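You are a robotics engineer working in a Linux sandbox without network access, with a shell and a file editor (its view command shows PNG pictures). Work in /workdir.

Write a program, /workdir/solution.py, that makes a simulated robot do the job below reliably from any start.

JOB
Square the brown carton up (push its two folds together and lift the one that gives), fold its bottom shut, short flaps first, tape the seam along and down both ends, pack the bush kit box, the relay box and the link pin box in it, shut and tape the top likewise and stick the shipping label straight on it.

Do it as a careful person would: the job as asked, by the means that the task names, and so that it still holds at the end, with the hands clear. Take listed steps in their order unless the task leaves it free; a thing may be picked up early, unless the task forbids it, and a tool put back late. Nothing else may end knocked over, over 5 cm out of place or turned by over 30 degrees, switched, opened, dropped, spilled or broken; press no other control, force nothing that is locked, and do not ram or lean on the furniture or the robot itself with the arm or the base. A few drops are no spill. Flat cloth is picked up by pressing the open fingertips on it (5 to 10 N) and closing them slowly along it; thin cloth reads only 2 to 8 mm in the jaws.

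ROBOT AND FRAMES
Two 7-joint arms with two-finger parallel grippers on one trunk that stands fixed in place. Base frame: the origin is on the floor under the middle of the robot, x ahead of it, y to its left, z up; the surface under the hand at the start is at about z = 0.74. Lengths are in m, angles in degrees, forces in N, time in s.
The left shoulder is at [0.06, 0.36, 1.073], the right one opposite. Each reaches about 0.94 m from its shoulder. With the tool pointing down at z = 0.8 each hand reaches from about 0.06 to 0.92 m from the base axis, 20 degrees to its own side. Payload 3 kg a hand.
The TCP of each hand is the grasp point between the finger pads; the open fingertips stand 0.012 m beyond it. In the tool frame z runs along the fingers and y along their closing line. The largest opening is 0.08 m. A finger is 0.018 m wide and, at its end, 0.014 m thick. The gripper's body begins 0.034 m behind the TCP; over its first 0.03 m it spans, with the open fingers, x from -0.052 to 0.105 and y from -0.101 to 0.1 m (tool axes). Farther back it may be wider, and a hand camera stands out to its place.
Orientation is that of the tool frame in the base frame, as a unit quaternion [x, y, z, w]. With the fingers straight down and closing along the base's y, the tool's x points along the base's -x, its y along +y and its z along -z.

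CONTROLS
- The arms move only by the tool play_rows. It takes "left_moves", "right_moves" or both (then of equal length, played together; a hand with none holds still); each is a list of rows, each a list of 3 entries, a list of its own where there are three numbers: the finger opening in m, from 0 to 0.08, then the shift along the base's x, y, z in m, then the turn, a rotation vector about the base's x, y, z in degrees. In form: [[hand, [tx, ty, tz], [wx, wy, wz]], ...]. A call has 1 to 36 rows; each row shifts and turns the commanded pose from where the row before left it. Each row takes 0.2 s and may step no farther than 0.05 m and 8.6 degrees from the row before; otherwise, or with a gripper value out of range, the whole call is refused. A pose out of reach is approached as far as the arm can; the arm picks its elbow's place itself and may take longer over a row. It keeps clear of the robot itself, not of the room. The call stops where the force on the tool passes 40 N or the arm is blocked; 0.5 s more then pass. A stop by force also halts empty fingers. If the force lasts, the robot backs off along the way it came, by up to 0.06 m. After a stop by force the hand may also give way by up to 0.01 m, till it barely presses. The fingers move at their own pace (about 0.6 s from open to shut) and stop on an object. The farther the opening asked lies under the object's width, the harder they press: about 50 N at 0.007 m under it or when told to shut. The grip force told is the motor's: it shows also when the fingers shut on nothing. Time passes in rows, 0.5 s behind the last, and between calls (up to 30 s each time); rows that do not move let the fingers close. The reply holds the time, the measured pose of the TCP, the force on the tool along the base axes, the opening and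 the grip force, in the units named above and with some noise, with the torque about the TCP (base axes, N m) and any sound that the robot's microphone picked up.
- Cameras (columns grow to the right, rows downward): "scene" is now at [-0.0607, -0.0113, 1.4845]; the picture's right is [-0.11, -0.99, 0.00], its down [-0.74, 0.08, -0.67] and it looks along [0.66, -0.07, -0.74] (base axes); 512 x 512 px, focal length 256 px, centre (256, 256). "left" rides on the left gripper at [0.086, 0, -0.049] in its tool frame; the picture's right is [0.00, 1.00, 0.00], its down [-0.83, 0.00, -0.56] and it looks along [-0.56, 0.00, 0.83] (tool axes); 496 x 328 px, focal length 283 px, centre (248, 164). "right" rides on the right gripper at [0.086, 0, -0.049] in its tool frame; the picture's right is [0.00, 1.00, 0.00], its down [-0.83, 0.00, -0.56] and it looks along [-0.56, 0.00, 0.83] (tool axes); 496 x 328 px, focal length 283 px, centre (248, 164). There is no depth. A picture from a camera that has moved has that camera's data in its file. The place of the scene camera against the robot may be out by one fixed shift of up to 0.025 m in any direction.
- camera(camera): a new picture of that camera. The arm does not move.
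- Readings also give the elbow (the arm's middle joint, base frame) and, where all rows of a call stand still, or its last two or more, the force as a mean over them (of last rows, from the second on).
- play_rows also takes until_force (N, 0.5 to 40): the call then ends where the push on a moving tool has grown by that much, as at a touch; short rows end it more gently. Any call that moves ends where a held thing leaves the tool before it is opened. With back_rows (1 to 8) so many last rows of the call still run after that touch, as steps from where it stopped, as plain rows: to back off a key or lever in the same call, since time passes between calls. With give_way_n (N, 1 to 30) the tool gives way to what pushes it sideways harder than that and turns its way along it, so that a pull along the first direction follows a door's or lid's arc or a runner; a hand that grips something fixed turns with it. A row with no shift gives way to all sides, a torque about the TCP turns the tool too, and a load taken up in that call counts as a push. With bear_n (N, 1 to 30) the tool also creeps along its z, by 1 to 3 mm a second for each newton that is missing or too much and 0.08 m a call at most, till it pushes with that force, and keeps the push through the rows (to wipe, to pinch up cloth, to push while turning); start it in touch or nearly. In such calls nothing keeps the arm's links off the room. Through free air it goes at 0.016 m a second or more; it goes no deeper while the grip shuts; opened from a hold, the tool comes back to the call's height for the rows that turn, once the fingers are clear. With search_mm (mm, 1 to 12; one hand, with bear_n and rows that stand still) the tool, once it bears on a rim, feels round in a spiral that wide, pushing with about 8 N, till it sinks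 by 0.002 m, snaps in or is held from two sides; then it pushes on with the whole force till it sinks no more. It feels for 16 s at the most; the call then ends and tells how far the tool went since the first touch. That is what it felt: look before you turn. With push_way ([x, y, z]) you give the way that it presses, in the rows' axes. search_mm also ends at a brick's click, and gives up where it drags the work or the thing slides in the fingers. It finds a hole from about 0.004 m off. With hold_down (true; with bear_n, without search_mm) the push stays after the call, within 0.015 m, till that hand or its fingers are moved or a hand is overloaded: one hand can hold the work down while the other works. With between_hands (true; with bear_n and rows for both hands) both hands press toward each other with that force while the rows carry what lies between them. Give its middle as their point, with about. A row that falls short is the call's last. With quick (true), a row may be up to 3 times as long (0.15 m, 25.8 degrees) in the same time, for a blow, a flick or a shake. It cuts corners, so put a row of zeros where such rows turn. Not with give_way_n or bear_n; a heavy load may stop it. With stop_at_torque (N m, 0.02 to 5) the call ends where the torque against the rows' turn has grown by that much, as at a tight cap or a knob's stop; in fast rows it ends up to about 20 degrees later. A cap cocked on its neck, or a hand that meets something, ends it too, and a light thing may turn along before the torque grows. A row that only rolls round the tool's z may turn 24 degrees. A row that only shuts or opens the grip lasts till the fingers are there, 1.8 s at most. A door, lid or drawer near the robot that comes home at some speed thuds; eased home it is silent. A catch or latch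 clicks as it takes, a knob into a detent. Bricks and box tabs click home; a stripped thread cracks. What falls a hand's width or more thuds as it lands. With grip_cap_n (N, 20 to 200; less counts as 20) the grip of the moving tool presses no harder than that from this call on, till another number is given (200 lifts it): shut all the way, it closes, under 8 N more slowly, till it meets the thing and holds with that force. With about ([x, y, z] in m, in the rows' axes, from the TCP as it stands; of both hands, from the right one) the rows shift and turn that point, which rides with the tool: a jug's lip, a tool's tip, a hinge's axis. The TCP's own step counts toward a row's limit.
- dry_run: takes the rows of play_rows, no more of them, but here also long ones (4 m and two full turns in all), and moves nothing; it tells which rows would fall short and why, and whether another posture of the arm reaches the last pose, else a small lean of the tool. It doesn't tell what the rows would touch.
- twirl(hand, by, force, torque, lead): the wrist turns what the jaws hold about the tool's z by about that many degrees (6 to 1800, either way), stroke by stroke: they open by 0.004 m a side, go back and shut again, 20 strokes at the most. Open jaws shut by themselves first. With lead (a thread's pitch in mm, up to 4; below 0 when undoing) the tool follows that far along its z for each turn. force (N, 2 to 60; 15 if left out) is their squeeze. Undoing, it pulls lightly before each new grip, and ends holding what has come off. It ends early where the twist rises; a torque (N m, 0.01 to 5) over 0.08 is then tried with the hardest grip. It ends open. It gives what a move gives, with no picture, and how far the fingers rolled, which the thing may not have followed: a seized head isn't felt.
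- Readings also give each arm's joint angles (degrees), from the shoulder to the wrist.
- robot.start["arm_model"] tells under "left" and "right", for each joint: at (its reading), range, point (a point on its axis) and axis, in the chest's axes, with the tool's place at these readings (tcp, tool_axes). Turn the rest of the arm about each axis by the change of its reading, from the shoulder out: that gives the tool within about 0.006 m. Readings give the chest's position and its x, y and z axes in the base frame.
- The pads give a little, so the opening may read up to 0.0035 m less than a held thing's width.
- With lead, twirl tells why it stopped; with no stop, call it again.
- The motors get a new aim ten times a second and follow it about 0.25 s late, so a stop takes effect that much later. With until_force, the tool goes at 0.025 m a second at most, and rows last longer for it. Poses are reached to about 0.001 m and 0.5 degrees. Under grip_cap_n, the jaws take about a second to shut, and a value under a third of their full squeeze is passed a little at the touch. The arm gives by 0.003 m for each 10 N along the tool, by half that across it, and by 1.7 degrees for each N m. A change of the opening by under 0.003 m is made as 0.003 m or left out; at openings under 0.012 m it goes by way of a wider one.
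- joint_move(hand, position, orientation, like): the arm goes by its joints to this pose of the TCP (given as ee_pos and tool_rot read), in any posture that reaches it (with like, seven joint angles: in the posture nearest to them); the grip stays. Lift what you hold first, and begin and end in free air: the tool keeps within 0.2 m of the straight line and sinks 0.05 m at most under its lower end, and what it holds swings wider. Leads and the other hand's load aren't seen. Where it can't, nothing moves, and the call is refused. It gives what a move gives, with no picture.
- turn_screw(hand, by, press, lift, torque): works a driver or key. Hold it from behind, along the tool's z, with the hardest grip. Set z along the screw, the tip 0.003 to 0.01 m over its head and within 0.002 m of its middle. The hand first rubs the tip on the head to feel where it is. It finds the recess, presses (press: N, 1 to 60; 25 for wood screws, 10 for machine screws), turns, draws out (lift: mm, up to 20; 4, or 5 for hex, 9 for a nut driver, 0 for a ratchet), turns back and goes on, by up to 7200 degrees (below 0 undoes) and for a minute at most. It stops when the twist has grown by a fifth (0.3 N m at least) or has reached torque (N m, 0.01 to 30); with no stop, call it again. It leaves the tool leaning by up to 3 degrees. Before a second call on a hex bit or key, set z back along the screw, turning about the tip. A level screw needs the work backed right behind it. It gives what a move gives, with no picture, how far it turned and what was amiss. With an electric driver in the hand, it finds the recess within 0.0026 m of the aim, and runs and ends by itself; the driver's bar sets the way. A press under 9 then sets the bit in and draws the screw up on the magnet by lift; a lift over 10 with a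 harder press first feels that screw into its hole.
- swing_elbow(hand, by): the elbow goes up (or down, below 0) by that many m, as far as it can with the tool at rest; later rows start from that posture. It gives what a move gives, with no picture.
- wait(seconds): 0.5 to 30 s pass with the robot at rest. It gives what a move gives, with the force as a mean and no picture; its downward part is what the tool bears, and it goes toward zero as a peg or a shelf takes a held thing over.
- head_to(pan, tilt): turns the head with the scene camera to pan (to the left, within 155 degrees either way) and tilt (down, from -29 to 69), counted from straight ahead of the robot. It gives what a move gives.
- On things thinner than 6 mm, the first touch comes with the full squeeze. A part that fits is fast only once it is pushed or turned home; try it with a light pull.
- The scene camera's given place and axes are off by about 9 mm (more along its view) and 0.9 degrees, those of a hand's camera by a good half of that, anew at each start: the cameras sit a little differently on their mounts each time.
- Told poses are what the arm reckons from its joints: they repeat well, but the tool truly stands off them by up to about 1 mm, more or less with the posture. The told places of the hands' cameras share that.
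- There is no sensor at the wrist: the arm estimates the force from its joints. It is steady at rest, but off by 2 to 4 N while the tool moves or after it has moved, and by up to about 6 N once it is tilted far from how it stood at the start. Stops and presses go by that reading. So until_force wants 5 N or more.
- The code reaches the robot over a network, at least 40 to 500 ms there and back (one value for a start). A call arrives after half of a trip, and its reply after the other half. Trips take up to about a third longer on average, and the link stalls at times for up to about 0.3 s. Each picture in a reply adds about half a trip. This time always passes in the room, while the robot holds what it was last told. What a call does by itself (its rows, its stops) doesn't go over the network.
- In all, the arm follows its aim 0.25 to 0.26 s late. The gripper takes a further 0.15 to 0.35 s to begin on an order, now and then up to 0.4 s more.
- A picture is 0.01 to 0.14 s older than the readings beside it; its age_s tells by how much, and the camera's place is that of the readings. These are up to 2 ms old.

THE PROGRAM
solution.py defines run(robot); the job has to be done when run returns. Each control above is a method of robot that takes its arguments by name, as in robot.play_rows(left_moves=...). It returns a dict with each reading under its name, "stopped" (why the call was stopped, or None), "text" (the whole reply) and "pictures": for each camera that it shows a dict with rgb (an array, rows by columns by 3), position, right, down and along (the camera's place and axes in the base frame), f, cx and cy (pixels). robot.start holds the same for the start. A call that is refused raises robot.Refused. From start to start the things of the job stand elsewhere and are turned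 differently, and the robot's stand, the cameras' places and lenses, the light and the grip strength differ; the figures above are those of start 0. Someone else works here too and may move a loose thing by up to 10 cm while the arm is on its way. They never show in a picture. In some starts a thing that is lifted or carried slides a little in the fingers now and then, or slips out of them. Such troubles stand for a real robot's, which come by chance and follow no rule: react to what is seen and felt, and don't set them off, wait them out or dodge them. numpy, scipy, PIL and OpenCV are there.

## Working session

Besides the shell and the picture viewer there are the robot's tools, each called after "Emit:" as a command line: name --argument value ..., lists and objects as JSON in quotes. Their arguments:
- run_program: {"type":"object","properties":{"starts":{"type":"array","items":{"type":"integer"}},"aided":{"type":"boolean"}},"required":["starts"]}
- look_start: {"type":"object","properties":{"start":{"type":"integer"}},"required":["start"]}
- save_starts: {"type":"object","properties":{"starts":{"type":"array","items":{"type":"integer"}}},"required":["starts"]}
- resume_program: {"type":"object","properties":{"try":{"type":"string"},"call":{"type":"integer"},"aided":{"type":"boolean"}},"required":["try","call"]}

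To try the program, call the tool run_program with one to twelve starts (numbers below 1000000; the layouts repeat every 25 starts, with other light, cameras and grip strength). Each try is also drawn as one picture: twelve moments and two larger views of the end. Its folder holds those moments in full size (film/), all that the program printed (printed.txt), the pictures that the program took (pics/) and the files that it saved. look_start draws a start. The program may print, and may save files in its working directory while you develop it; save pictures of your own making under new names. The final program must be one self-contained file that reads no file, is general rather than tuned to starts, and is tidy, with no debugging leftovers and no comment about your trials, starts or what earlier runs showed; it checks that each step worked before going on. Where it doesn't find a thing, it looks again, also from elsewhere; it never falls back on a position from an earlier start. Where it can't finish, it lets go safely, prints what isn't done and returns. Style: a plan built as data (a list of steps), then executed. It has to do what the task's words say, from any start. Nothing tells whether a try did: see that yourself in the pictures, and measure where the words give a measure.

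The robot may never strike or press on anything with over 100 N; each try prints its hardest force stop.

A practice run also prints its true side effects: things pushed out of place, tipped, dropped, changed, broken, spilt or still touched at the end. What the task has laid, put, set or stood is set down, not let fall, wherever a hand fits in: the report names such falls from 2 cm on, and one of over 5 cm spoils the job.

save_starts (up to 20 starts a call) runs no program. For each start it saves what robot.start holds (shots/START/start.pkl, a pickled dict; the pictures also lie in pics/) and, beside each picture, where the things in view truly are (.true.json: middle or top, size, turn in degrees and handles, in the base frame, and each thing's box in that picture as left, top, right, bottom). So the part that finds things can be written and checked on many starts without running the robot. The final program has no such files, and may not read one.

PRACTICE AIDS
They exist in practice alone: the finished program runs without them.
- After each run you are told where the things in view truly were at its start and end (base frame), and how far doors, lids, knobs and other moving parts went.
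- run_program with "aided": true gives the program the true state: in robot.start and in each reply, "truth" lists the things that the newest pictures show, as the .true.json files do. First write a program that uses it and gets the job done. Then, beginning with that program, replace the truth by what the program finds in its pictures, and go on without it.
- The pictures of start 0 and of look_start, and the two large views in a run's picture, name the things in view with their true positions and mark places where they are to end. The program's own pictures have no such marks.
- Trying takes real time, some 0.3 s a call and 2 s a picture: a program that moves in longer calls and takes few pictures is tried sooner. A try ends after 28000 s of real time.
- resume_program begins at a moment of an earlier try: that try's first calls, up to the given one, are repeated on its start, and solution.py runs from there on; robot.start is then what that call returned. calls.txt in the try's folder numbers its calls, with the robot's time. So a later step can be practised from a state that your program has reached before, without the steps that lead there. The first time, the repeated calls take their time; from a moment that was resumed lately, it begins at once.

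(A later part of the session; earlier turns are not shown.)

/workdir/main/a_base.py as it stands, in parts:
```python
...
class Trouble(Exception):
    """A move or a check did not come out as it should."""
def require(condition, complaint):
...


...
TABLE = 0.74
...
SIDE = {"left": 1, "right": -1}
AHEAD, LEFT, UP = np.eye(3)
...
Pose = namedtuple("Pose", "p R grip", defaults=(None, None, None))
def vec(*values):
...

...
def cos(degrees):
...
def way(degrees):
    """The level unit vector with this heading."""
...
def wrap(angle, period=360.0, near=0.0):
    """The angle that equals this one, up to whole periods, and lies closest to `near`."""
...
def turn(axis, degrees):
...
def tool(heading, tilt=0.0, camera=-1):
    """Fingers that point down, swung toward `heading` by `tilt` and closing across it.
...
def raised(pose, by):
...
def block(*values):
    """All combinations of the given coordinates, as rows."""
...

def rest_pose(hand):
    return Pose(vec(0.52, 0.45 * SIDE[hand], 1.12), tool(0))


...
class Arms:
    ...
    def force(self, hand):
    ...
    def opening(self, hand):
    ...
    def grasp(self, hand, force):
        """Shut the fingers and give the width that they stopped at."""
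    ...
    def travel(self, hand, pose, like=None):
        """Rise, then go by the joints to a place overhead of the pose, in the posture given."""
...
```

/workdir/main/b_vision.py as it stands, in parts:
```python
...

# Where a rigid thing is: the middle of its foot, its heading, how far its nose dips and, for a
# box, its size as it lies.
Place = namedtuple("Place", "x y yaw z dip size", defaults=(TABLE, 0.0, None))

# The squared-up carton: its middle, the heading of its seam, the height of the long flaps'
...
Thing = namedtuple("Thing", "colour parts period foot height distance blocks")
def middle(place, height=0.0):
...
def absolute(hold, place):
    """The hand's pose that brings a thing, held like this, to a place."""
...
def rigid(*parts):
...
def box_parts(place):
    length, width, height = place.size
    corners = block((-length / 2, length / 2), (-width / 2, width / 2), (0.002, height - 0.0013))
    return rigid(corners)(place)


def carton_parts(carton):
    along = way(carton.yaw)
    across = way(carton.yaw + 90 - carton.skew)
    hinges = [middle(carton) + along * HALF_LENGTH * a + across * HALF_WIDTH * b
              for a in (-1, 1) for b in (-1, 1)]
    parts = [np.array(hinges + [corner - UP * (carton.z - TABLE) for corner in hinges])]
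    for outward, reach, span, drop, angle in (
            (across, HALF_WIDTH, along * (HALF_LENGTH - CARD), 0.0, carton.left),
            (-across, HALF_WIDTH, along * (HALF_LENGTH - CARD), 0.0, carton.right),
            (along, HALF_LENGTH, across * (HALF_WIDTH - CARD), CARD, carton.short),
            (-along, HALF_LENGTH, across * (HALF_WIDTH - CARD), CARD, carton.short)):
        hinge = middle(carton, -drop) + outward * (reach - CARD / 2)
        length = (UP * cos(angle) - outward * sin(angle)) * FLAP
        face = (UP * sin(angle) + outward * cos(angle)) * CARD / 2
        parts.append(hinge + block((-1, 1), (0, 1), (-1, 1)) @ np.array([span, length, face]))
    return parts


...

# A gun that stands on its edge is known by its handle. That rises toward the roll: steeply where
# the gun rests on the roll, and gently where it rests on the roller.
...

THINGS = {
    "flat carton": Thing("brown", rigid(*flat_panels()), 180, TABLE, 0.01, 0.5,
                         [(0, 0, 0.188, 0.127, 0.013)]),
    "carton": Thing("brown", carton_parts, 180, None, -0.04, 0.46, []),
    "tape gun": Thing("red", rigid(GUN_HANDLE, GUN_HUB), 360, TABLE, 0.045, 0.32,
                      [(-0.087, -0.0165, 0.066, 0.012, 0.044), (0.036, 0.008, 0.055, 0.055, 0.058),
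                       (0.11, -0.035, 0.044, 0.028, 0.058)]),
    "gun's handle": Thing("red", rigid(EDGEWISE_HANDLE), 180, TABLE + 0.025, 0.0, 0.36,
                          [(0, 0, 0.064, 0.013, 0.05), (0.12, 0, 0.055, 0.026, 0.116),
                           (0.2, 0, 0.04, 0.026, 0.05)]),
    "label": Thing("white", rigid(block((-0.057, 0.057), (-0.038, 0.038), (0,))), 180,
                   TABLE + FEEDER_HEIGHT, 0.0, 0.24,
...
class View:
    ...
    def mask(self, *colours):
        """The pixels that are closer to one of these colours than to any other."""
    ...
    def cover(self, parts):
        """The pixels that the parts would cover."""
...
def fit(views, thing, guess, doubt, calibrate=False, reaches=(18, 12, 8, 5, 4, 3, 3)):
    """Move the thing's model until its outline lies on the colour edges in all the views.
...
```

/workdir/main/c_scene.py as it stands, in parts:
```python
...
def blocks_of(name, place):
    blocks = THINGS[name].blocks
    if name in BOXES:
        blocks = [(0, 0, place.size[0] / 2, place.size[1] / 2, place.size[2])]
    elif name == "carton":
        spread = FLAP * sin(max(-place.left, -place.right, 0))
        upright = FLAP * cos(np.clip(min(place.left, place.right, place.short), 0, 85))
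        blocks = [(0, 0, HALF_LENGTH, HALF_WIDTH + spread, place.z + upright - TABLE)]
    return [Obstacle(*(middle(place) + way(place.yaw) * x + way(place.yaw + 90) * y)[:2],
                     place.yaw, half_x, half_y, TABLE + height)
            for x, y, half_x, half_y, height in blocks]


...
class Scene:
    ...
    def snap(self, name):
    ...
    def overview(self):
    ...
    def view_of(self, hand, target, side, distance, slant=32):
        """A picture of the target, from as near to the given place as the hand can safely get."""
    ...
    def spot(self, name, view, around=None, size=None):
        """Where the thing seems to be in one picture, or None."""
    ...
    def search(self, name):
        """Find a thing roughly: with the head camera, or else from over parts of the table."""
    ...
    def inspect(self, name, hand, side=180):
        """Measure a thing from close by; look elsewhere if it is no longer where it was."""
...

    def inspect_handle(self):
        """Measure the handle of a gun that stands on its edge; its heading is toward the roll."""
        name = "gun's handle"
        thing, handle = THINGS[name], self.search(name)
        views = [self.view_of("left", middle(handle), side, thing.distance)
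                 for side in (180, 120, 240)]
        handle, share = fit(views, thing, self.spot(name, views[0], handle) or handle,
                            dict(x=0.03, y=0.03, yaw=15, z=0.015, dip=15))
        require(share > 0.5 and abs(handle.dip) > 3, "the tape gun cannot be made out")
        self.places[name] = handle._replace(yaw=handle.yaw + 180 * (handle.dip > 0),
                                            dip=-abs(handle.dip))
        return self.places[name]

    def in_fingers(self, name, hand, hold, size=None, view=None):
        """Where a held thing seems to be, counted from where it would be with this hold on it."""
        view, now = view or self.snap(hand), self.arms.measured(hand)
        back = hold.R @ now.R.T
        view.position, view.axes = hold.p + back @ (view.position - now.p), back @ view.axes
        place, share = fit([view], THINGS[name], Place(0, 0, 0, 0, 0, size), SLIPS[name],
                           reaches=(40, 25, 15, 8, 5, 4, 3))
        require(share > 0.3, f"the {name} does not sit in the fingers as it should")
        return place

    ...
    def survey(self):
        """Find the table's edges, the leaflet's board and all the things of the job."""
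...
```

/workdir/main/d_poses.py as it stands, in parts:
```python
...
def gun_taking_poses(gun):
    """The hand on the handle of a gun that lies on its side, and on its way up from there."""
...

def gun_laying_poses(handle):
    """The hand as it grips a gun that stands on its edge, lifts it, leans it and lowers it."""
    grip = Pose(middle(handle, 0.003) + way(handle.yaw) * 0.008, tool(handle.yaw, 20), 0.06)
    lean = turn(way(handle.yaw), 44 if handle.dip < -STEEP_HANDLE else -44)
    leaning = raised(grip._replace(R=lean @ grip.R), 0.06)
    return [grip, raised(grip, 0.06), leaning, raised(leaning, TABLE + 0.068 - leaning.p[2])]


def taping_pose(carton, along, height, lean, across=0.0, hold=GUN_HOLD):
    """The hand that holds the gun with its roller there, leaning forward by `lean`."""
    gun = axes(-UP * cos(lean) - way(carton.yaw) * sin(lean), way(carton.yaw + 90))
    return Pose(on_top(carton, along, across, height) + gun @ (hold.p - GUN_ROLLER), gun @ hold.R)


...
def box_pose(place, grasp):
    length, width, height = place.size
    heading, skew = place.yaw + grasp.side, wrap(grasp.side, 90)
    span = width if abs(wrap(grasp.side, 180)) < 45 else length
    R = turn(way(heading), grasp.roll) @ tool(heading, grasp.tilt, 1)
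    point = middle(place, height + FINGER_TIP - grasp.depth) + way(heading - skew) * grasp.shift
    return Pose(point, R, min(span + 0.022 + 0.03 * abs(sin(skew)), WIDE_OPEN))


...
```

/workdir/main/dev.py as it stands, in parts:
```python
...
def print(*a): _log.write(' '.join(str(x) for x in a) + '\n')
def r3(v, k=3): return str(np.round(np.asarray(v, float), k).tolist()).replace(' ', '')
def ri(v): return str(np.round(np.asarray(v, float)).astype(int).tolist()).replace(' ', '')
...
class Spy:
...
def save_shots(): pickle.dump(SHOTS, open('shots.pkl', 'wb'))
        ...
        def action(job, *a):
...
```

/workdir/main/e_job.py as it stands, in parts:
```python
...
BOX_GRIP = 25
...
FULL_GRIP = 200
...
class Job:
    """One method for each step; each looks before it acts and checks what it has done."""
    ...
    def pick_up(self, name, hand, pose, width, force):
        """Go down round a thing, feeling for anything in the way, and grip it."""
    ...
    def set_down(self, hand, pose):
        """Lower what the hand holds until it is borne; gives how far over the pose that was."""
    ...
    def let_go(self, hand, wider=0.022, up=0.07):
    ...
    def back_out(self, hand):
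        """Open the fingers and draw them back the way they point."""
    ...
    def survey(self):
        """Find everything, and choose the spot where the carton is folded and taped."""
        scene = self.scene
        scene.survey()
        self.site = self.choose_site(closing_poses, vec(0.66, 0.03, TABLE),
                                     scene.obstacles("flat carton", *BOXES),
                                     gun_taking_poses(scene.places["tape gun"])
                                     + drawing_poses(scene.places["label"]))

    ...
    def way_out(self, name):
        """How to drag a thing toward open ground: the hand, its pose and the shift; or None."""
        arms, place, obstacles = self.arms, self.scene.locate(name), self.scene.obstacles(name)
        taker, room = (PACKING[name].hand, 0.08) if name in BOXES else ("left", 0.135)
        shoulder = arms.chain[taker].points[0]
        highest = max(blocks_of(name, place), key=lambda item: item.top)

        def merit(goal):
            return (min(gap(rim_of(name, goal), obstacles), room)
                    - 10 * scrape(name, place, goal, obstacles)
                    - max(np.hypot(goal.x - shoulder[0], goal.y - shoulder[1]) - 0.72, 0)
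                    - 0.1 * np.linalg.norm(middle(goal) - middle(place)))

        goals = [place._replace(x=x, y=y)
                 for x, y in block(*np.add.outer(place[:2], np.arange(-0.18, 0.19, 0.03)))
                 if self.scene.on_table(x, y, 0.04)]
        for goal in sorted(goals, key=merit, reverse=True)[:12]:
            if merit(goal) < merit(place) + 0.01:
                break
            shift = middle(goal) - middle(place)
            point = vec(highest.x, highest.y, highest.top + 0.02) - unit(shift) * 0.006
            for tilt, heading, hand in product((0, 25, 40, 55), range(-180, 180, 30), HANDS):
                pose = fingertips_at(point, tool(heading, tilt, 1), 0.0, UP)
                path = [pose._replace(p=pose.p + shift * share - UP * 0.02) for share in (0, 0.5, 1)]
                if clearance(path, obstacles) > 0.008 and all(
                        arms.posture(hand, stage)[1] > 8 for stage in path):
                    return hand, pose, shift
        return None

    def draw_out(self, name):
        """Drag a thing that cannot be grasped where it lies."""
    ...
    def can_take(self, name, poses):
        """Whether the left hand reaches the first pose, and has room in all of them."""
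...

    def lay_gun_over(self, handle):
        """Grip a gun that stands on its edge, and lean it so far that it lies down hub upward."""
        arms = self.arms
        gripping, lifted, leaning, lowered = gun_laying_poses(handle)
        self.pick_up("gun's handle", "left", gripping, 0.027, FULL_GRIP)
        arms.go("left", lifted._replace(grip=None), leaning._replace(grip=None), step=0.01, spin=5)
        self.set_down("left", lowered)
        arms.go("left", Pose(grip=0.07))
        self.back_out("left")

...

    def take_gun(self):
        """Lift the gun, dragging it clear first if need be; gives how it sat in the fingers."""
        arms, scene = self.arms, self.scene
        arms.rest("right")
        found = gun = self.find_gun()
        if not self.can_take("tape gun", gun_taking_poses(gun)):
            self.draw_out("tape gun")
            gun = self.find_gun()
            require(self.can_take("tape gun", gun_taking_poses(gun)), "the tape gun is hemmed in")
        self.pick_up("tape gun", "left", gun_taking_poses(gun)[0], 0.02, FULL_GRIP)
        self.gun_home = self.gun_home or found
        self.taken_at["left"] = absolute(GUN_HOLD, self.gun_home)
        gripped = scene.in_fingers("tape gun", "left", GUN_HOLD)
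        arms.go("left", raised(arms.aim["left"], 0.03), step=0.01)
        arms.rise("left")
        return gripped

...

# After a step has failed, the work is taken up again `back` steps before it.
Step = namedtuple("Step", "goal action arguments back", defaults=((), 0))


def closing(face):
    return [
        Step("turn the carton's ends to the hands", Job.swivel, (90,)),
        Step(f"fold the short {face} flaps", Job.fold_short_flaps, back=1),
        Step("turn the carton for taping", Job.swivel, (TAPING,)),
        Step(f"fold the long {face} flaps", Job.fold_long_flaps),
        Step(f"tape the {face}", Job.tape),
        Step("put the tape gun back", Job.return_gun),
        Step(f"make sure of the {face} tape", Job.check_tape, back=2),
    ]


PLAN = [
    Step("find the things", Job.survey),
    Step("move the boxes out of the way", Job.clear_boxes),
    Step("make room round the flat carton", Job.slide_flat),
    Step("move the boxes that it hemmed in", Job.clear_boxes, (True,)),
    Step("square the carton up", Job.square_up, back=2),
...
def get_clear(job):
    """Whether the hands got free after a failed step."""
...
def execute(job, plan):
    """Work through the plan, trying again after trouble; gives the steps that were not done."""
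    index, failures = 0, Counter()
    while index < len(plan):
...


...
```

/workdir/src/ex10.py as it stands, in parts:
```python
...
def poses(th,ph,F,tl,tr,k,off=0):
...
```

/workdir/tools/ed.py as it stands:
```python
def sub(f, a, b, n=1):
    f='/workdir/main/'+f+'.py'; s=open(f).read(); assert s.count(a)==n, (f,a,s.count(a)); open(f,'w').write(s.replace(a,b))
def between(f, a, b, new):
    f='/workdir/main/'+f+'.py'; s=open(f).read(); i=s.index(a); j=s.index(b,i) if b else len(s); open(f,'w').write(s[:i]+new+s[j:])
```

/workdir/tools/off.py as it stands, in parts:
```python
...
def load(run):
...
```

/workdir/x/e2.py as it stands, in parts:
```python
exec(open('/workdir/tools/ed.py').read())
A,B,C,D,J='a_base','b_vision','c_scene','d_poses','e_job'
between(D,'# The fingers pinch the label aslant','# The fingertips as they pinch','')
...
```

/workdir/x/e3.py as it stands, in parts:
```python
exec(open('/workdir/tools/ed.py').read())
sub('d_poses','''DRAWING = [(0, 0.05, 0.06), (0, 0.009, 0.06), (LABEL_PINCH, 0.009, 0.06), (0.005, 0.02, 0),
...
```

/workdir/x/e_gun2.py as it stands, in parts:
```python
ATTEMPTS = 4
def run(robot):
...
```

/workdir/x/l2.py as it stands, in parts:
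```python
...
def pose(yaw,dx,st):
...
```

```bash
cd /workdir && python - <<'E'
exec(open('tools/ed.py').read())
sub('b_vision','''# Where a rigid thing is: the middle of its foot, its heading, how far its nose dips and, for a
# box, its size as it lies.
Place = namedtuple("Place", "x y yaw z dip size", defaults=(TABLE, 0.0, None))
''','''# Where a rigid thing is: the middle of its foot, its heading, how far its nose dips, for a box
# its size as it lies, and for a fallen gun how far it has rolled over about its handle.
Place = namedtuple("Place", "x y yaw z dip size over", defaults=(TABLE, 0.0, None, 0))
''')
between('b_vision','''# A gun that stands on its edge is known''','''THINGS = {''','''# A fallen gun is known by its handle, and by where the roll of tape lies from the handle's middle.
FALLEN_HANDLE = block((-0.0637, 0.0637), (-0.0105, 0.0105), (-0.0133, 0.0133))
FALLEN_ROLL = np.array([vec(0.123, 0.0264, z) + way(k) * 0.054
                        for k in range(0, 360, 20) for z in (-0.023, 0.025)])


def fallen(part):
    return lambda place: rigid(part @ turn(AHEAD, place.over).T)(place)


''')
between('b_vision','''    "gun's handle": Thing(''','''    "label": Thing(''','''    "fallen gun": Thing("red", fallen(FALLEN_HANDLE), 180, TABLE + 0.025, 0.0, 0.36, []),
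''')
sub('c_scene','''    elif name == "carton":
''','''    elif name == "fallen gun":
        flat = abs(cos(place.over))
        blocks = [(0, 0, 0.064, 0.013, 0.05), (0.2, -0.02 * cos(place.over), 0.04, 0.028, 0.05),
                  (0.123, 0.026 * cos(place.over), 0.055, 0.026 + 0.029 * flat, 0.116 - 0.06 * flat)]
    elif name == "carton":
''')
between('c_scene','''    def inspect_handle(self):''','''    def in_fingers(''','''    def inspect_fallen_gun(self):
        """Measure the handle of a fallen gun, headed toward the roll, and how the gun lies."""
        name, doubt = "fallen gun", dict(x=0.03, y=0.03, yaw=15, z=0.015, dip=15)
        thing, gun = THINGS[name], self.search(name)
        views = [self.view_of("left", middle(gun), side, thing.distance) for side in (180, 120, 240)]
        gun = fit(views, thing, self.spot(name, views[0], gun) or gun, doubt)[0]

        def support(place):
            return sum(np.sum(view.mask("orange", "red") - 0.2,
                              where=view.cover(fallen(FALLEN_ROLL)(place)) & view.free)
                       for view in views)

        headed = (gun, gun._replace(yaw=wrap(gun.yaw + 180), dip=-gun.dip))
        gun = max((place._replace(over=over) for place in headed for over in (-90, 0, 90, 180)),
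                  key=support)
        self.places[name], share = fit(views, thing, gun, doubt)
        require(share > 0.3, "the tape gun cannot be made out")
        return self.places[name]

''')
between('d_poses','''def gun_laying_poses(handle):''','''def taping_pose(carton''','''def gun_leaning_poses(gun):
    """The hand as it grips a gun that stands on its edge, lifts it, leans it and lowers it."""
    grip = Pose(middle(gun, 0.003) + way(gun.yaw) * 0.008, tool(gun.yaw, 20), 0.06)
    leaning = raised(grip._replace(R=turn(way(gun.yaw), -0.49 * gun.over) @ grip.R), 0.06)
    return [grip, raised(grip, 0.06), leaning, raised(leaning, TABLE + 0.068 - leaning.p[2])]


def gun_hanging_poses(gun):
    """The hand as it takes an upturned gun by the handle's end, and lifts that till it hangs."""
    end = vec(gun.x, gun.y, TABLE + 0.029) - way(gun.yaw) * 0.048
    return [Pose(end + way(gun.yaw) * ahead + UP * up, tool(gun.yaw, 0, 1), 0.06)
            for ahead, up in ((0, 0), (0, 0.06), (0.04, 0.16), (0.1, 0.25), (0.1, 0.36))]


def gun_swinging_poses(home):
    """The hand as it stands the hanging gun on its nose, and swings it down hub upward."""
    nose = absolute(Pose(vec(0.15, -0.0165, 0), tool(0)), home).p
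    return [Pose(nose + 0.285 * turn(way(home.yaw + 90), angle) @ -way(home.yaw) + UP * up,
                 tool(home.yaw, tilt))
            for angle, up, tilt in ((80, 0.1, 0), (80, 0.06, 45), (70, 0.01, 45), (55, 0.015, 40),
                                    (40, 0.02, 30), (25, 0.025, 15), (8, 0.03, 0), (0, 0.03, 0))]


''')
between('e_job','''    def lay_gun_over(self, handle):''','''    def take_gun(self):''','''    def lean_gun_over(self, poses):
        """Grip a gun that stands on its edge, and lean it so far that it lies down hub upward."""
        arms = self.arms
        self.pick_up("fallen gun", "left", poses[0], 0.027, FULL_GRIP)
        arms.go("left", *(pose._replace(grip=None) for pose in poses[1:-1]), step=0.01, spin=5)
        self.set_down("left", poses[-1])
        arms.go("left", Pose(grip=0.07))
        self.back_out("left")

    def swing_gun_over(self, poses):
        """Let an upturned gun hang from a light grip, and lay it down the other way up."""
        arms = self.arms
        self.pick_up("fallen gun", "left", poses[0], 0.021, BOX_GRIP)
        arms.go("left", *(pose._replace(grip=None) for pose in poses[1:]), step=0.015)
        first, *swinging, last = gun_swinging_poses(self.gun_home)
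        arms.travel("left", first)
        arms.go("left", *swinging, step=0.012, spin=5)
        self.set_down("left", last)
        self.let_go("left", 0.03)

    def find_gun(self):
        """Measure the gun as it lies hub upward; a fallen gun may first have to be laid so."""
        for _ in range(4):
            self.scene.places.pop("fallen gun", None)
            with suppress(Trouble):
                return self.scene.inspect("tape gun", "left")
            gun = self.scene.inspect_fallen_gun()
            poses_for, right = ((gun_hanging_poses, self.swing_gun_over) if gun.over == 180
                                else (gun_leaning_poses, self.lean_gun_over))
            if gun.over and self.can_take("fallen gun", poses_for(gun)):
                right(poses_for(gun))
            else:
                self.draw_out("fallen gun")
        raise Trouble("the tape gun does not lie hub upward")

''')
E
cat > x/e_gun3.py <<'E'
ATTEMPTS = 2
def run(robot):
    SPY[0] = robot = Spy(robot, 0); job = Job(robot); arms, scene = job.arms, job.scene
    def truth(tag, rest=True):
        robot.truth.pop('red tape gun', None); scene.overview() if rest else scene.snap('scene'); t = robot.truth.pop('red tape gun', None); print(tag, '#%d' % robot.n, t and (t['centre'], t['yaw'], t['tilt']))
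    _wo = job.way_out
    def wo(n):
        r = _wo(n); print('   way out', n, r and (r[0], r3(r[1].p), r3(r[2]))); return r
    job.way_out = wo
    _ih = scene.inspect_fallen_gun
    def ih():
        h = _ih(); print('   fallen', r3(h[:5]), h.over); return h
    scene.inspect_fallen_gun = ih
    try:
        execute(job, PLAN[:2])
        gun = job.gun_home = job.find_gun()
        p = absolute(Pose(vec(-0.0866, -0.0165, 0.028), tool(0)), gun).p
        scene.places['fallen gun'] = h = Place(p[0], p[1], gun.yaw, p[2]); del scene.places['tape gun']
        _go = arms.go
        def go(hand, *poses, **k):
            for q in poses:
                r = _go(hand, q, **k); truth('    at %s F%s g%.4f' % (r3(arms.aim[hand].p), ri(arms.force(hand)), arms.opening(hand)), False)
            return r
        arms.go = go
        job.swing_gun_over(gun_hanging_poses(h)); del arms.go
        truth('flipped')
        left = execute(job, [PLAN[10]]); truth('after')
    except Exception: print(traceback.format_exc()[-700:])
    save_shots()
E
tools/B extra=x/e_gun3.py
```

```text
(no output)
```

Emit:
run_program --starts '[10]' --aided true

```text
start 10: the program ran to its end; ended at 408 s after 201 calls; force stops 0; side effects: none; picture: runs/108_start10/film.png
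truly, at the start (base frame, m): bush kit box middle [0.65, -0.236, 0.758], turned -101.0 degrees; brown carton inside top [0.669, 0.137, 0.818], turned -101.0 degrees; relay box middle [0.551, 0.264, 0.758], turned -89.0 degrees; link pin box middle [0.85, 0.27, 0.755], turned -7.0 degrees; shipping label middle [0.884, -0.195, 0.815], turned -68.0 degrees; brown carton left bottom flap middle [0.636, 0.178, 0.748], turned to 0.0 degrees (shut 90.0, open 0.0); brown carton front bottom flap middle [0.625, 0.145, 0.742], turned to 0.0 degrees (shut 90.0, open 0.0); brown carton left wall middle [0.719, 0.163, 0.748], turned to 2.0 degrees (shut 90.0, open 0.0); brown carton right wall middle [0.679, -0.054, 0.744], turned to 2.0 degrees (shut 90.0, open 0.0); brown carton right top flap middle [0.763, -0.069, 0.744], turned to -0.0 degrees (shut 90.0, open 0.0); brown carton back bottom flap middle [0.598, -0.003, 0.751], turned to 0.0 degrees (shut 90.0, open 0.0); brown carton back wall middle [0.685, -0.019, 0.751], turned to 178.0 degrees (shut 90.0, open 0.0); brown carton back top flap middle [0.773, -0.035, 0.751], turned to 0.0 degrees (shut 90.0, open 0.0); label feeder middle [0.908, -0.185, 0.777], turned -68.0 degrees; red tape gun middle [0.717, 0.443, 0.769], turned 4.0 degrees; brown carton left top flap middle [0.803, 0.147, 0.748], turned to 0.0 degrees (shut 90.0, open 0.0)
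truly, at the end (base frame, m): brown carton middle [0.713, 0.128, 0.742], turned -101.0 degrees; bush kit box middle [0.659, -0.511, 0.758], turned -90.0 degrees; brown carton inside top [0.669, 0.137, 0.818], turned -101.0 degrees; relay box middle [0.659, 0.63, 0.758], turned 0.0 degrees; link pin box middle [0.85, 0.27, 0.755], turned -7.0 degrees; shipping label middle [0.884, -0.195, 0.815], turned -68.0 degrees; red tape gun middle [0.73, 0.444, 0.769], turned 5.0 degrees
truly, parts that move: brown carton left bottom flap turns from 90 (shut) to 0 (open) degrees: 0 at the start, 0 to 0 on the way, 0 at the end; brown carton front bottom flap turns from 90 (shut) to 0 (open) degrees: 0 at the start, 0 to 0 on the way, 0 at the end; brown carton left wall turns from 90 (shut) to 0 (open) degrees: 2 at the start, 2 to 2 on the way, 2 at the end; brown carton right wall turns from 90 (shut) to 0 (open) degrees: 2 at the start, 2 to 2 on the way, 2 at the end; brown carton right top flap turns from 90 (shut) to 0 (open) degrees: -0 at the start, -0 to -0 on the way, -0 at the end; brown carton back bottom flap turns from 90 (shut) to 0 (open) degrees: 0 at the start, 0 to 0 on the way, 0 at the end; brown carton back wall turns from 90 (shut) to 0 (open) degrees: 178 at the start, 178 to 178 on the way, 178 at the end; brown carton back top flap turns from 90 (shut) to 0 (open) degrees: 0 at the start, 0 to 0 on the way, 0 at the end
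```

```bash
cd /workdir && for r in runs/108_*; do echo == $r; sed -n '/    at /,$p' $r/log.txt | grep -v "fit carton" | cut -c1-170; done
```

```text
== runs/108_start10
    at [0.583,0.414,0.824] F[0,-2,0] g0.0600 #86 ([0.717, 0.443, 0.769], 4.0, 0)
    at [0.583,0.414,0.769] F[0,-1,-1] g0.0600 #88 ([0.717, 0.443, 0.769], 4.0, 0)
    at [0.583,0.414,0.769] F[0,-2,-1] g0.0220 #90 ([0.717, 0.443, 0.769], 5.0, 0)
    at [0.583,0.414,0.829] F[0,-3,-4] g0.0220 #92 ([0.713, 0.443, 0.799], 5.0, 12)
    at [0.623,0.418,0.929] F[0,-2,-4] g0.0220 #94 ([0.732, 0.445, 0.849], 5.0, 36)
    at [0.683,0.423,1.019] F[0,-1,-6] g0.0220 #96 ([0.735, 0.444, 0.888], 5.0, 67)
    at [0.683,0.423,1.129] F[-1,-3,-5] g0.0220 #98 ([0.733, 0.444, 0.997], 5.0, 68)
    at [0.817,0.435,1.081] F[0,-2,-5] g0.0220 #101 ([0.873, 0.423, 0.948], 5.0, 112)
    at [0.769,0.43,1.018] F[1,-3,1] g0.0220 #103 ([0.826, 0.419, 0.888], 6.0, 112)
    at [0.704,0.425,0.988] F[1,-2,-1] g0.0220 #105 ([0.791, 0.417, 0.874], 6.0, 127)
    at [0.649,0.42,0.943] F[1,-2,0] g0.0220 #107 ([0.763, 0.414, 0.852], 5.0, 141)
    at [0.609,0.417,0.885] F[0,-2,-1] g0.0220 #109 ([0.743, 0.411, 0.824], 5.0, 156)
    at [0.585,0.415,0.81] F[0,-2,-3] g0.0220 #111 ([0.733, 0.41, 0.786], 5.0, 172)
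    at [0.583,0.414,0.764] F[1,-1,-1] g0.0220 #113 ([0.732, 0.41, 0.768], 5.0, 177)
   down -6 mm [1,-1,-1]
    at [0.583,0.414,0.764] F[1,-1,-1] g0.0519 #115 ([0.731, 0.412, 0.767], 5.0, 175)
    at [0.583,0.414,0.834] F[0,-1,-2] g0.0519 #117 ([0.731, 0.414, 0.767], 5.0, 174)
flipped #120 ([0.731, 0.415, 0.767], 5.0, 175)
   fit fallen gun [0.629,0.457] 1.4 q0.64 
   fit fallen gun [0.629,0.457] 1.4 q0.64 
   fallen [0.629,0.457,1.412,0.764,-2.874] 180
   down -4 mm [1,-1,0]
   fit tape gun [0.729,0.443] 5.5 q1.00 err -0.9 -0.9 0.5
after #201 ([0.73, 0.444, 0.769], 5.0, 0)
```

```bash
cd /workdir && python - <<'E'
exec(open('tools/ed.py').read())
sub('d_poses','vec(0.15, -0.0165, 0)','vec(0.138, -0.0165, 0)')
sub('e_job','''# After a step has failed, the work is taken up again `back` steps before it.
Step = namedtuple("Step", "goal action arguments back", defaults=((), 0))
''','''# After a step has failed, the work is taken up again `back` steps before it. The work goes on
# past a step that keeps failing only if that step is not `vital`.
Step = namedtuple("Step", "goal action arguments back vital", defaults=((), 0, True))
''')
sub('e_job','''Job.return_gun),''','''Job.return_gun, vital=False),''')
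between('e_job','''    index, failures = 0, Counter()''','''def run(robot):''','''    index, failures, passed_over = 0, Counter(), []
    while index < len(plan):
        step = plan[index]
        try:
            step.action(job, *step.arguments)
            index += 1
        except (Trouble, job.arms.robot.Refused) as trouble:
            print(f"Could not {step.goal}: {trouble}")
            failures[index] += 1
            spent = failures[index] >= ATTEMPTS
            if not get_clear(job) or spent and step.vital:
                break
            passed_over += [step] * spent
            index += 1 if spent else -step.back
    return passed_over + plan[index:]


''')
s=open('x/e_gun2.py').read()
s=s.replace("    try:\n","""    _ih = scene.inspect_fallen_gun
    def ih():
        h = _ih(); print('   fallen', r3(h[:5]), h.over); return h
    scene.inspect_fallen_gun = ih
    try:
""").replace("ATTEMPTS = 4","ATTEMPTS = 3")
open('x/e_gun2.py','w').write(s)
E
tools/B extra=x/e_gun2.py
```

```text
(no output)
```

Emit:
run_program --starts '[8,3]' --aided true

```text
start 8: the program ran to its end; ended at 449 s after 287 calls; force stops 1, the hardest at 40 N; side effects: parcel gun on the floor; picture: runs/109_start8/film.png
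truly, at the start (base frame, m): brown carton middle [0.709, -0.05, 0.742], turned -91.0 degrees; bush kit box middle [0.67, -0.483, 0.758], turned 71.0 degrees; brown carton inside top [0.664, -0.05, 0.818], turned -91.0 degrees; relay box middle [0.59, 0.121, 0.758], turned -84.0 degrees; link pin box middle [0.777, 0.156, 0.755], turned -8.0 degrees; shipping label middle [0.802, -0.402, 0.815], turned -112.0 degrees; brown carton right bottom flap middle [0.621, -0.234, 0.744], turned to -0.0 degrees (shut 90.0, open 0.0); brown carton back bottom flap middle [0.617, -0.199, 0.751], turned to 0.0 degrees (shut 90.0, open 0.0); brown carton back wall middle [0.706, -0.2, 0.751], turned to 178.0 degrees (shut 90.0, open 0.0); red tape gun middle [0.709, 0.283, 0.769], turned 10.0 degrees; brown carton left bottom flap middle [0.624, -0.014, 0.748], turned to 0.0 degrees (shut 90.0, open 0.0); brown carton left wall middle [0.709, -0.015, 0.748], turned to 2.0 degrees (shut 90.0, open 0.0); label feeder middle [0.826, -0.411, 0.777], turned -112.0 degrees; brown carton back top flap middle [0.795, -0.202, 0.751], turned to 0.0 degrees (shut 90.0, open 0.0); brown carton front bottom flap middle [0.62, -0.049, 0.742], turned to 0.0 degrees (shut 90.0, open 0.0); brown carton left top flap middle [0.794, -0.017, 0.748], turned to 0.0 degrees (shut 90.0, open 0.0)
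truly, at the end (base frame, m): brown carton middle [0.65, -0.06, 0.866], turned -156.0 degrees; bush kit box middle [0.67, -0.483, 0.758], turned 71.0 degrees; brown carton inside top [0.682, -0.13, 0.911], turned -156.0 degrees; relay box middle [0.661, 0.481, 0.758], turned -180.0 degrees; link pin box middle [0.802, 0.481, 0.755], turned -90.0 degrees; shipping label middle [0.802, -0.402, 0.815], turned -112.0 degrees; brown carton right bottom flap middle [0.582, -0.175, 0.951], turned to 0.0 degrees (shut 90.0, open 0.0); brown carton back bottom flap middle [0.717, -0.198, 0.955], turned to 0.1 degrees (shut 90.0, open 0.0); brown carton right wall middle [0.582, -0.175, 0.866], turned to 91.1 degrees (shut 90.0, open 0.0); brown carton back wall middle [0.717, -0.198, 0.866], turned to 88.9 degrees (shut 90.0, open 0.0); brown carton right top flap middle [0.582, -0.175, 0.782], turned to -0.0 degrees (shut 90.0, open 0.0); brown carton front bottom flap middle [0.65, -0.06, 0.955], turned to 0.0 degrees (shut 90.0, open 0.0)
truly, parts that move: brown carton right bottom flap turns from 90 (shut) to 0 (open) degrees: -0 at the start, -0 to -0 on the way, 0 at the end; brown carton back bottom flap turns from 90 (shut) to 0 (open) degrees: 0 at the start, 0 to 0.1 on the way, 0.1 at the end; brown carton back wall turns from 90 (shut) to 0 (open) degrees: 178 at the start, 45 to 178 on the way, 88.9 at the end; brown carton left bottom flap turns from 90 (shut) to 0 (open) degrees: 0 at the start, 0 to 0 on the way, 0 at the end; brown carton left wall turns from 90 (shut) to 0 (open) degrees: 2 at the start, 2 to 135 on the way, 91.1 at the end; brown carton back top flap turns from 90 (shut) to 0 (open) degrees: 0 at the start, -0.5 to 0.6 on the way, 0.6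 at the end; brown carton front bottom flap turns from 90 (shut) to 0 (open) degrees: 0 at the start, 0 to 0.1 on the way, 0 at the end; brown carton left top flap turns from 90 (shut) to 0 (open) degrees: 0 at the start, 0 to 0 on the way, 0 at the end

start 3: the program ran to its end; ended at 546 s after 266 calls; force stops 0; side effects: parcel gun on the floor; picture: runs/109_start3/film.png
truly, at the start (base frame, m): brown carton middle [0.759, -0.018, 0.742], turned -93.0 degrees; bush kit box middle [0.616, -0.405, 0.758], turned -141.0 degrees; brown carton inside top [0.715, -0.015, 0.818], turned -93.0 degrees; relay box middle [0.592, 0.153, 0.758], turned -124.0 degrees; link pin box middle [0.803, 0.136, 0.755], turned -1.0 degrees; shipping label middle [0.761, -0.36, 0.815], turned -107.0 degrees; brown carton left bottom flap middle [0.676, 0.022, 0.748], turned to 0.0 degrees (shut 90.0, open 0.0); brown carton right bottom flap middle [0.665, -0.198, 0.744], turned to -0.0 degrees (shut 90.0, open 0.0); red tape gun middle [0.777, 0.301, 0.769], turned 13.0 degrees; brown carton back bottom flap middle [0.663, -0.163, 0.751], turned to 0.0 degrees (shut 90.0, open 0.0); brown carton front bottom flap middle [0.671, -0.013, 0.742], turned to 0.0 degrees (shut 90.0, open 0.0); brown carton left wall middle [0.761, 0.017, 0.748], turned to 2.0 degrees (shut 90.0, open 0.0); label feeder middle [0.786, -0.367, 0.777], turned -107.0 degrees; brown carton back wall middle [0.751, -0.168, 0.751], turned to 178.0 degrees (shut 90.0, open 0.0)
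truly, at the end (base frame, m): brown carton middle [0.623, 0.063, 0.866], turned -147.0 degrees; bush kit box middle [0.661, -0.523, 0.758], turned -90.0 degrees; brown carton inside top [0.664, -0.001, 0.911], turned -147.0 degrees; relay box middle [0.662, 0.494, 0.758], turned -180.0 degrees; link pin box middle [0.622, 0.375, 0.755], turned -90.0 degrees; shipping label middle [0.761, -0.36, 0.815], turned -107.0 degrees; brown carton right bottom flap middle [0.573, -0.06, 0.951], turned to 0.0 degrees (shut 90.0, open 0.0); brown carton front bottom flap middle [0.623, 0.063, 0.955], turned to 0.3 degrees (shut 90.0, open 0.0); label feeder middle [0.786, -0.367, 0.777], turned -107.0 degrees
truly, parts that move: brown carton left bottom flap turns from 90 (shut) to 0 (open) degrees: 0 at the start, 0 to 0 on the way, 0 at the end; brown carton right bottom flap turns from 90 (shut) to 0 (open) degrees: -0 at the start, -0 to -0 on the way, 0 at the end; brown carton back bottom flap turns from 90 (shut) to 0 (open) degrees: 0 at the start, -0.3 to 0.1 on the way, -0.2 at the end; brown carton front bottom flap turns from 90 (shut) to 0 (open) degrees: 0 at the start, 0 to 0.4 on the way, 0.3 at the end; brown carton left wall turns from 90 (shut) to 0 (open) degrees: 2 at the start, 2 to 135 on the way, 92.5 at the end; brown carton back wall turns from 90 (shut) to 0 (open) degrees: 178 at the start, 45 to 178 on the way, 87.5 at the end; brown carton left top flap turns from 90 (shut) to 0 (open) degrees: 0 at the start, 0 to 0 on the way, 0 at the end; brown carton front top flap turns from 90 (shut) to 0 (open) degrees: 0 at the start, 0 to 1.1 on the way, 0.4 at the end
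```

```bash
cd /workdir && for r in runs/109_*; do echo == $r; sed -n '/drop from/,$p' $r/log.txt | grep -vE "fit carton|held tape|down " | cut -c1-150 | uniq; done
```

```text
== runs/109_start3
drop from 0.18999999999999997
   #149 heard thud
dropped #151 None [0.664,-0.001,0.911] -147 b:0,0,0,0 t:1,0,0,0 w94
Could not put the tape gun back: the fallen gun is not to be seen
after #266 None [0.664,-0.001,0.911] -147 b:0,0,0,0 t:0,0,0,0 w92
== runs/109_start8
drop from 0.18999999999999997
   #122 heard thud
dropped #125 ([0.567, 0.198, 0.769], 82.0, 0) [0.636,-0.041,0.911] -155 b:0,0,0,0 t:1,0,0,0 w93
   fit tape gun [0.567,0.198] 82.2 q0.96 err 0.1 -0.3 0.2
   fit tape gun [0.567,0.198] 82.2 q0.97 err 0.2 -0.1 0.2
   way out tape gun ('left', '[0.564,0.229,0.83]', '[0.0,0.06,0.0]')
   fit tape gun [0.568,0.255] 82.1 q0.96 err 0.3 0.3 0.1
   fit tape gun [0.707,0.282] 9.9 q0.99 err 0.4 -0.6 -0.1
after #158 ([0.707, 0.283, 0.769], 10.0, 0) [0.636,-0.041,0.911] -155 b:0,0,0,0 t:1,0,0,0 w92
   fit tape gun [0.708,0.282] 9.9 q0.97 err 0.6 -0.5 -0.1
drop from 0.19999999999999996
   #169 heard thud
   #170 heard thud
dropped #172 None [0.682,-0.13,0.911] -156 b:0,0,0,0 t:1,0,0,0 w92
Could not put the tape gun back: the fallen gun is not to be seen
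after #287 None [0.682,-0.13,0.911] -156 b:0,0,0,0 t:0,0,0,0 w91
```

```bash
cd /workdir && cat > tools/C <<'E'
#!/bin/bash
cd /workdir; cat main/a_base.py main/b_vision.py main/c_scene.py main/d_poses.py main/e_job.py > solution.py; python -c "import ast;ast.parse(open('solution.py').read())"; wc -l solution.py; md5sum solution.py
E
chmod +x tools/C; tools/C; awk 'length>100 {print FILENAME":"FNR": "$0}' main/[a-e]_*.py; python -m pyflakes solution.py 2>&1 | head; python - <<'E'
import ast,re
src=open('solution.py').read(); t=ast.parse(src)
names=set()
for n in ast.walk(t):
    if isinstance(n,(ast.FunctionDef,ast.ClassDef)): names.add(n.name)
for n in t.body:
    if isinstance(n,ast.Assign):
        for x in ast.walk(n.targets[0]):
            if isinstance(x,ast.Name): names.add(x.id)
print([n for n in names if len(re.findall(r'\b'+n+r'\b',src))<2])
for f in ast.walk(t):
    if isinstance(f,ast.FunctionDef):
        st={x.id for x in ast.walk(f) if isinstance(x,ast.Name) and isinstance(x.ctx,ast.Store)}|{a.arg for a in f.args.args}
        ld={x.id for x in ast.walk(f) if isinstance(x,ast.Name) and isinstance(x.ctx,ast.Load)}
        if st-ld-{'_','self'}: print(f.name,st-ld-{'_','self'})
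E
```

```text
2157 solution.py
f4a67353a6c885e6c0d25ae431e7eeb7  solution.py
main/b_vision.py:236:         """A picture that is about 1 on this colour and 0 round it, and the same times brightness."""
main/c_scene.py:33:                   (0.123, 0.026 * cos(place.over), 0.055, 0.026 + 0.029 * flat, 0.116 - 0.06 * flat)]
main/c_scene.py:171:         views = [self.view_of("left", middle(gun), side, thing.distance) for side in (180, 120, 240)]
main/e_job.py:131:             stretch = max(np.hypot(x - 0.06, y - 0.36) - 0.7, np.hypot(x - 0.06, y + 0.36) - 0.75, 0)
main/e_job.py:205:                 path = [pose._replace(p=pose.p + shift * share - UP * 0.02) for share in (0, 0.5, 1)]
python3.13: No module named pyflakes
[]
```

```bash
cd /workdir && python - <<'E'
exec(open('tools/ed.py').read())
sub('b_vision','"""A picture that is about 1 on this colour and 0 round it, and the same times brightness."""','"""A picture that is about 1 on this colour and 0 round it; the same times brightness."""')
sub('c_scene','''        flat = abs(cos(place.over))
        blocks = [(0, 0, 0.064, 0.013, 0.05), (0.2, -0.02 * cos(place.over), 0.04, 0.028, 0.05),
                  (0.123, 0.026 * cos(place.over), 0.055, 0.026 + 0.029 * flat, 0.116 - 0.06 * flat)]
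''','''        side, flat = cos(place.over), abs(cos(place.over))
        blocks = [(0, 0, 0.064, 0.013, 0.05), (0.2, -0.02 * side, 0.04, 0.028, 0.05),
                  (0.123, 0.026 * side, 0.055, 0.026 + 0.029 * flat, 0.116 - 0.06 * flat)]
''')
sub('c_scene','''        views = [self.view_of("left", middle(gun), side, thing.distance) for side in (180, 120, 240)]
''','''        views = [self.view_of("left", middle(gun), side, thing.distance)
                 for side in (180, 120, 240)]
''')
sub('e_job','''            stretch = max(np.hypot(x - 0.06, y - 0.36) - 0.7, np.hypot(x - 0.06, y + 0.36) - 0.75, 0)
''','''            stretch = max(self.arms.span("left", x, y) - 0.7, self.arms.span("right", x, y) - 0.75, 0)
''')
sub('e_job','''            stretch = max(self.arms.span("left", x, y) - 0.7, self.arms.span("right", x, y) - 0.75, 0)
''','''            stretch = max(span("left", x, y) - 0.7, span("right", x, y) - 0.75, 0)
''')
sub('a_base','''def rest_pose(hand):''','''def span(hand, x, y):
    """How far a spot on the table is from under the hand's shoulder."""
    return np.hypot(x - 0.06, y - 0.36 * SIDE[hand])


def rest_pose(hand):''')
sub('e_job','''        shoulder = arms.chain[taker].points[0]
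''','')
sub('e_job','''max(np.hypot(goal.x - shoulder[0], goal.y - shoulder[1]) - 0.72, 0)''','''max(span(taker, goal.x, goal.y) - 0.72, 0)''')
sub('e_job','''                path = [pose._replace(p=pose.p + shift * share - UP * 0.02) for share in (0, 0.5, 1)]
''','''                path = [pose._replace(p=pose.p + shift * part - UP * 0.02) for part in (0, 0.5, 1)]
''')
sub('e_job','''        length, width, height = place.size''','',0)
sub('e_job','''            poses_for, right = ((gun_hanging_poses, self.swing_gun_over) if gun.over == 180
                                else (gun_leaning_poses, self.lean_gun_over))
            if gun.over and self.can_take("fallen gun", poses_for(gun)):
                right(poses_for(gun))
            else:
                self.draw_out("fallen gun")
''','''            poses = gun_hanging_poses(gun) if gun.over == 180 else gun_leaning_poses(gun)
            if gun.over == 0 or not self.can_take("fallen gun", poses):
                self.draw_out("fallen gun")
            elif gun.over == 180:
                self.swing_gun_over(poses)
            else:
                self.lean_gun_over(poses)
''')
sub('e_job','gun_swinging_poses(self.gun_home)','gun_swinging_poses(self.gun_home or gun)',1) if False else None
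sub('d_poses','''    length, width, height = place.size
    heading, skew = place.yaw + grasp.side, wrap(grasp.side, 90)
    span = width if abs(wrap(grasp.side, 180)) < 45 else length
''','''    length, width, height = place.size
    heading, skew = place.yaw + grasp.side, wrap(grasp.side, 90)
    across = width if abs(wrap(grasp.side, 180)) < 45 else length
''')
sub('d_poses','min(span + 0.022','min(across + 0.022')
sub('b_vision','''    for outward, reach, span, drop, angle in (''','''    for outward, reach, extent, drop, angle in (''')
sub('b_vision','np.array([span, length, face])','np.array([extent, length, face])')
E
python - <<'E'
import pickle,numpy as np
st=pickle.load(open('/workdir/shots/0/start.pkl','rb')); print([np.round(np.array(st['arm_model'][h]['point'][0])+st['chest position'],3) for h in ('left','right')])
E
grep -n "span" main/*.py | cut -c1-140; awk 'length>100 {print FILENAME":"FNR": "$0}' main/[a-e]_*.py; grep -n "gun_home" main/e_job.py
```

```text
[array([0.06 , 0.36 , 1.073]), array([ 0.06 , -0.36 ,  1.073])]
main/a_base.py:158:def span(hand, x, y):
main/e_job.py:131:            stretch = max(span("left", x, y) - 0.7, span("right", x, y) - 0.75, 0)
main/e_job.py:191:                    - max(span(taker, goal.x, goal.y) - 0.72, 0)
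30:        self.gun_home = None
428:        first, *swinging, last = gun_swinging_poses(self.gun_home)
460:        self.gun_home = self.gun_home or found
461:        self.taken_at["left"] = absolute(GUN_HOLD, self.gun_home)
521:        home = self.gun_home
```

```bash
cd /workdir && python - <<'E'
exec(open('tools/ed.py').read())
sub('e_job','''        self.gun_home = self.gun_home or found
''','')
sub('e_job','found = gun = self.find_gun()','gun = self.find_gun()')
sub('e_job','''        scene.survey()
''','''        scene.survey()
        self.gun_home = scene.places["tape gun"]
''')
sub('e_job','''gun_taking_poses(scene.places["tape gun"])''','''gun_taking_poses(self.gun_home)''')
E
python tools/dry.py 9 | tail -1; tools/C; cp -r main main_bak16
```

```text
[26][27]445 1049.8000000000527
2163 solution.py
f0b73b58834ccdd1baaab62877000f7f  solution.py
```

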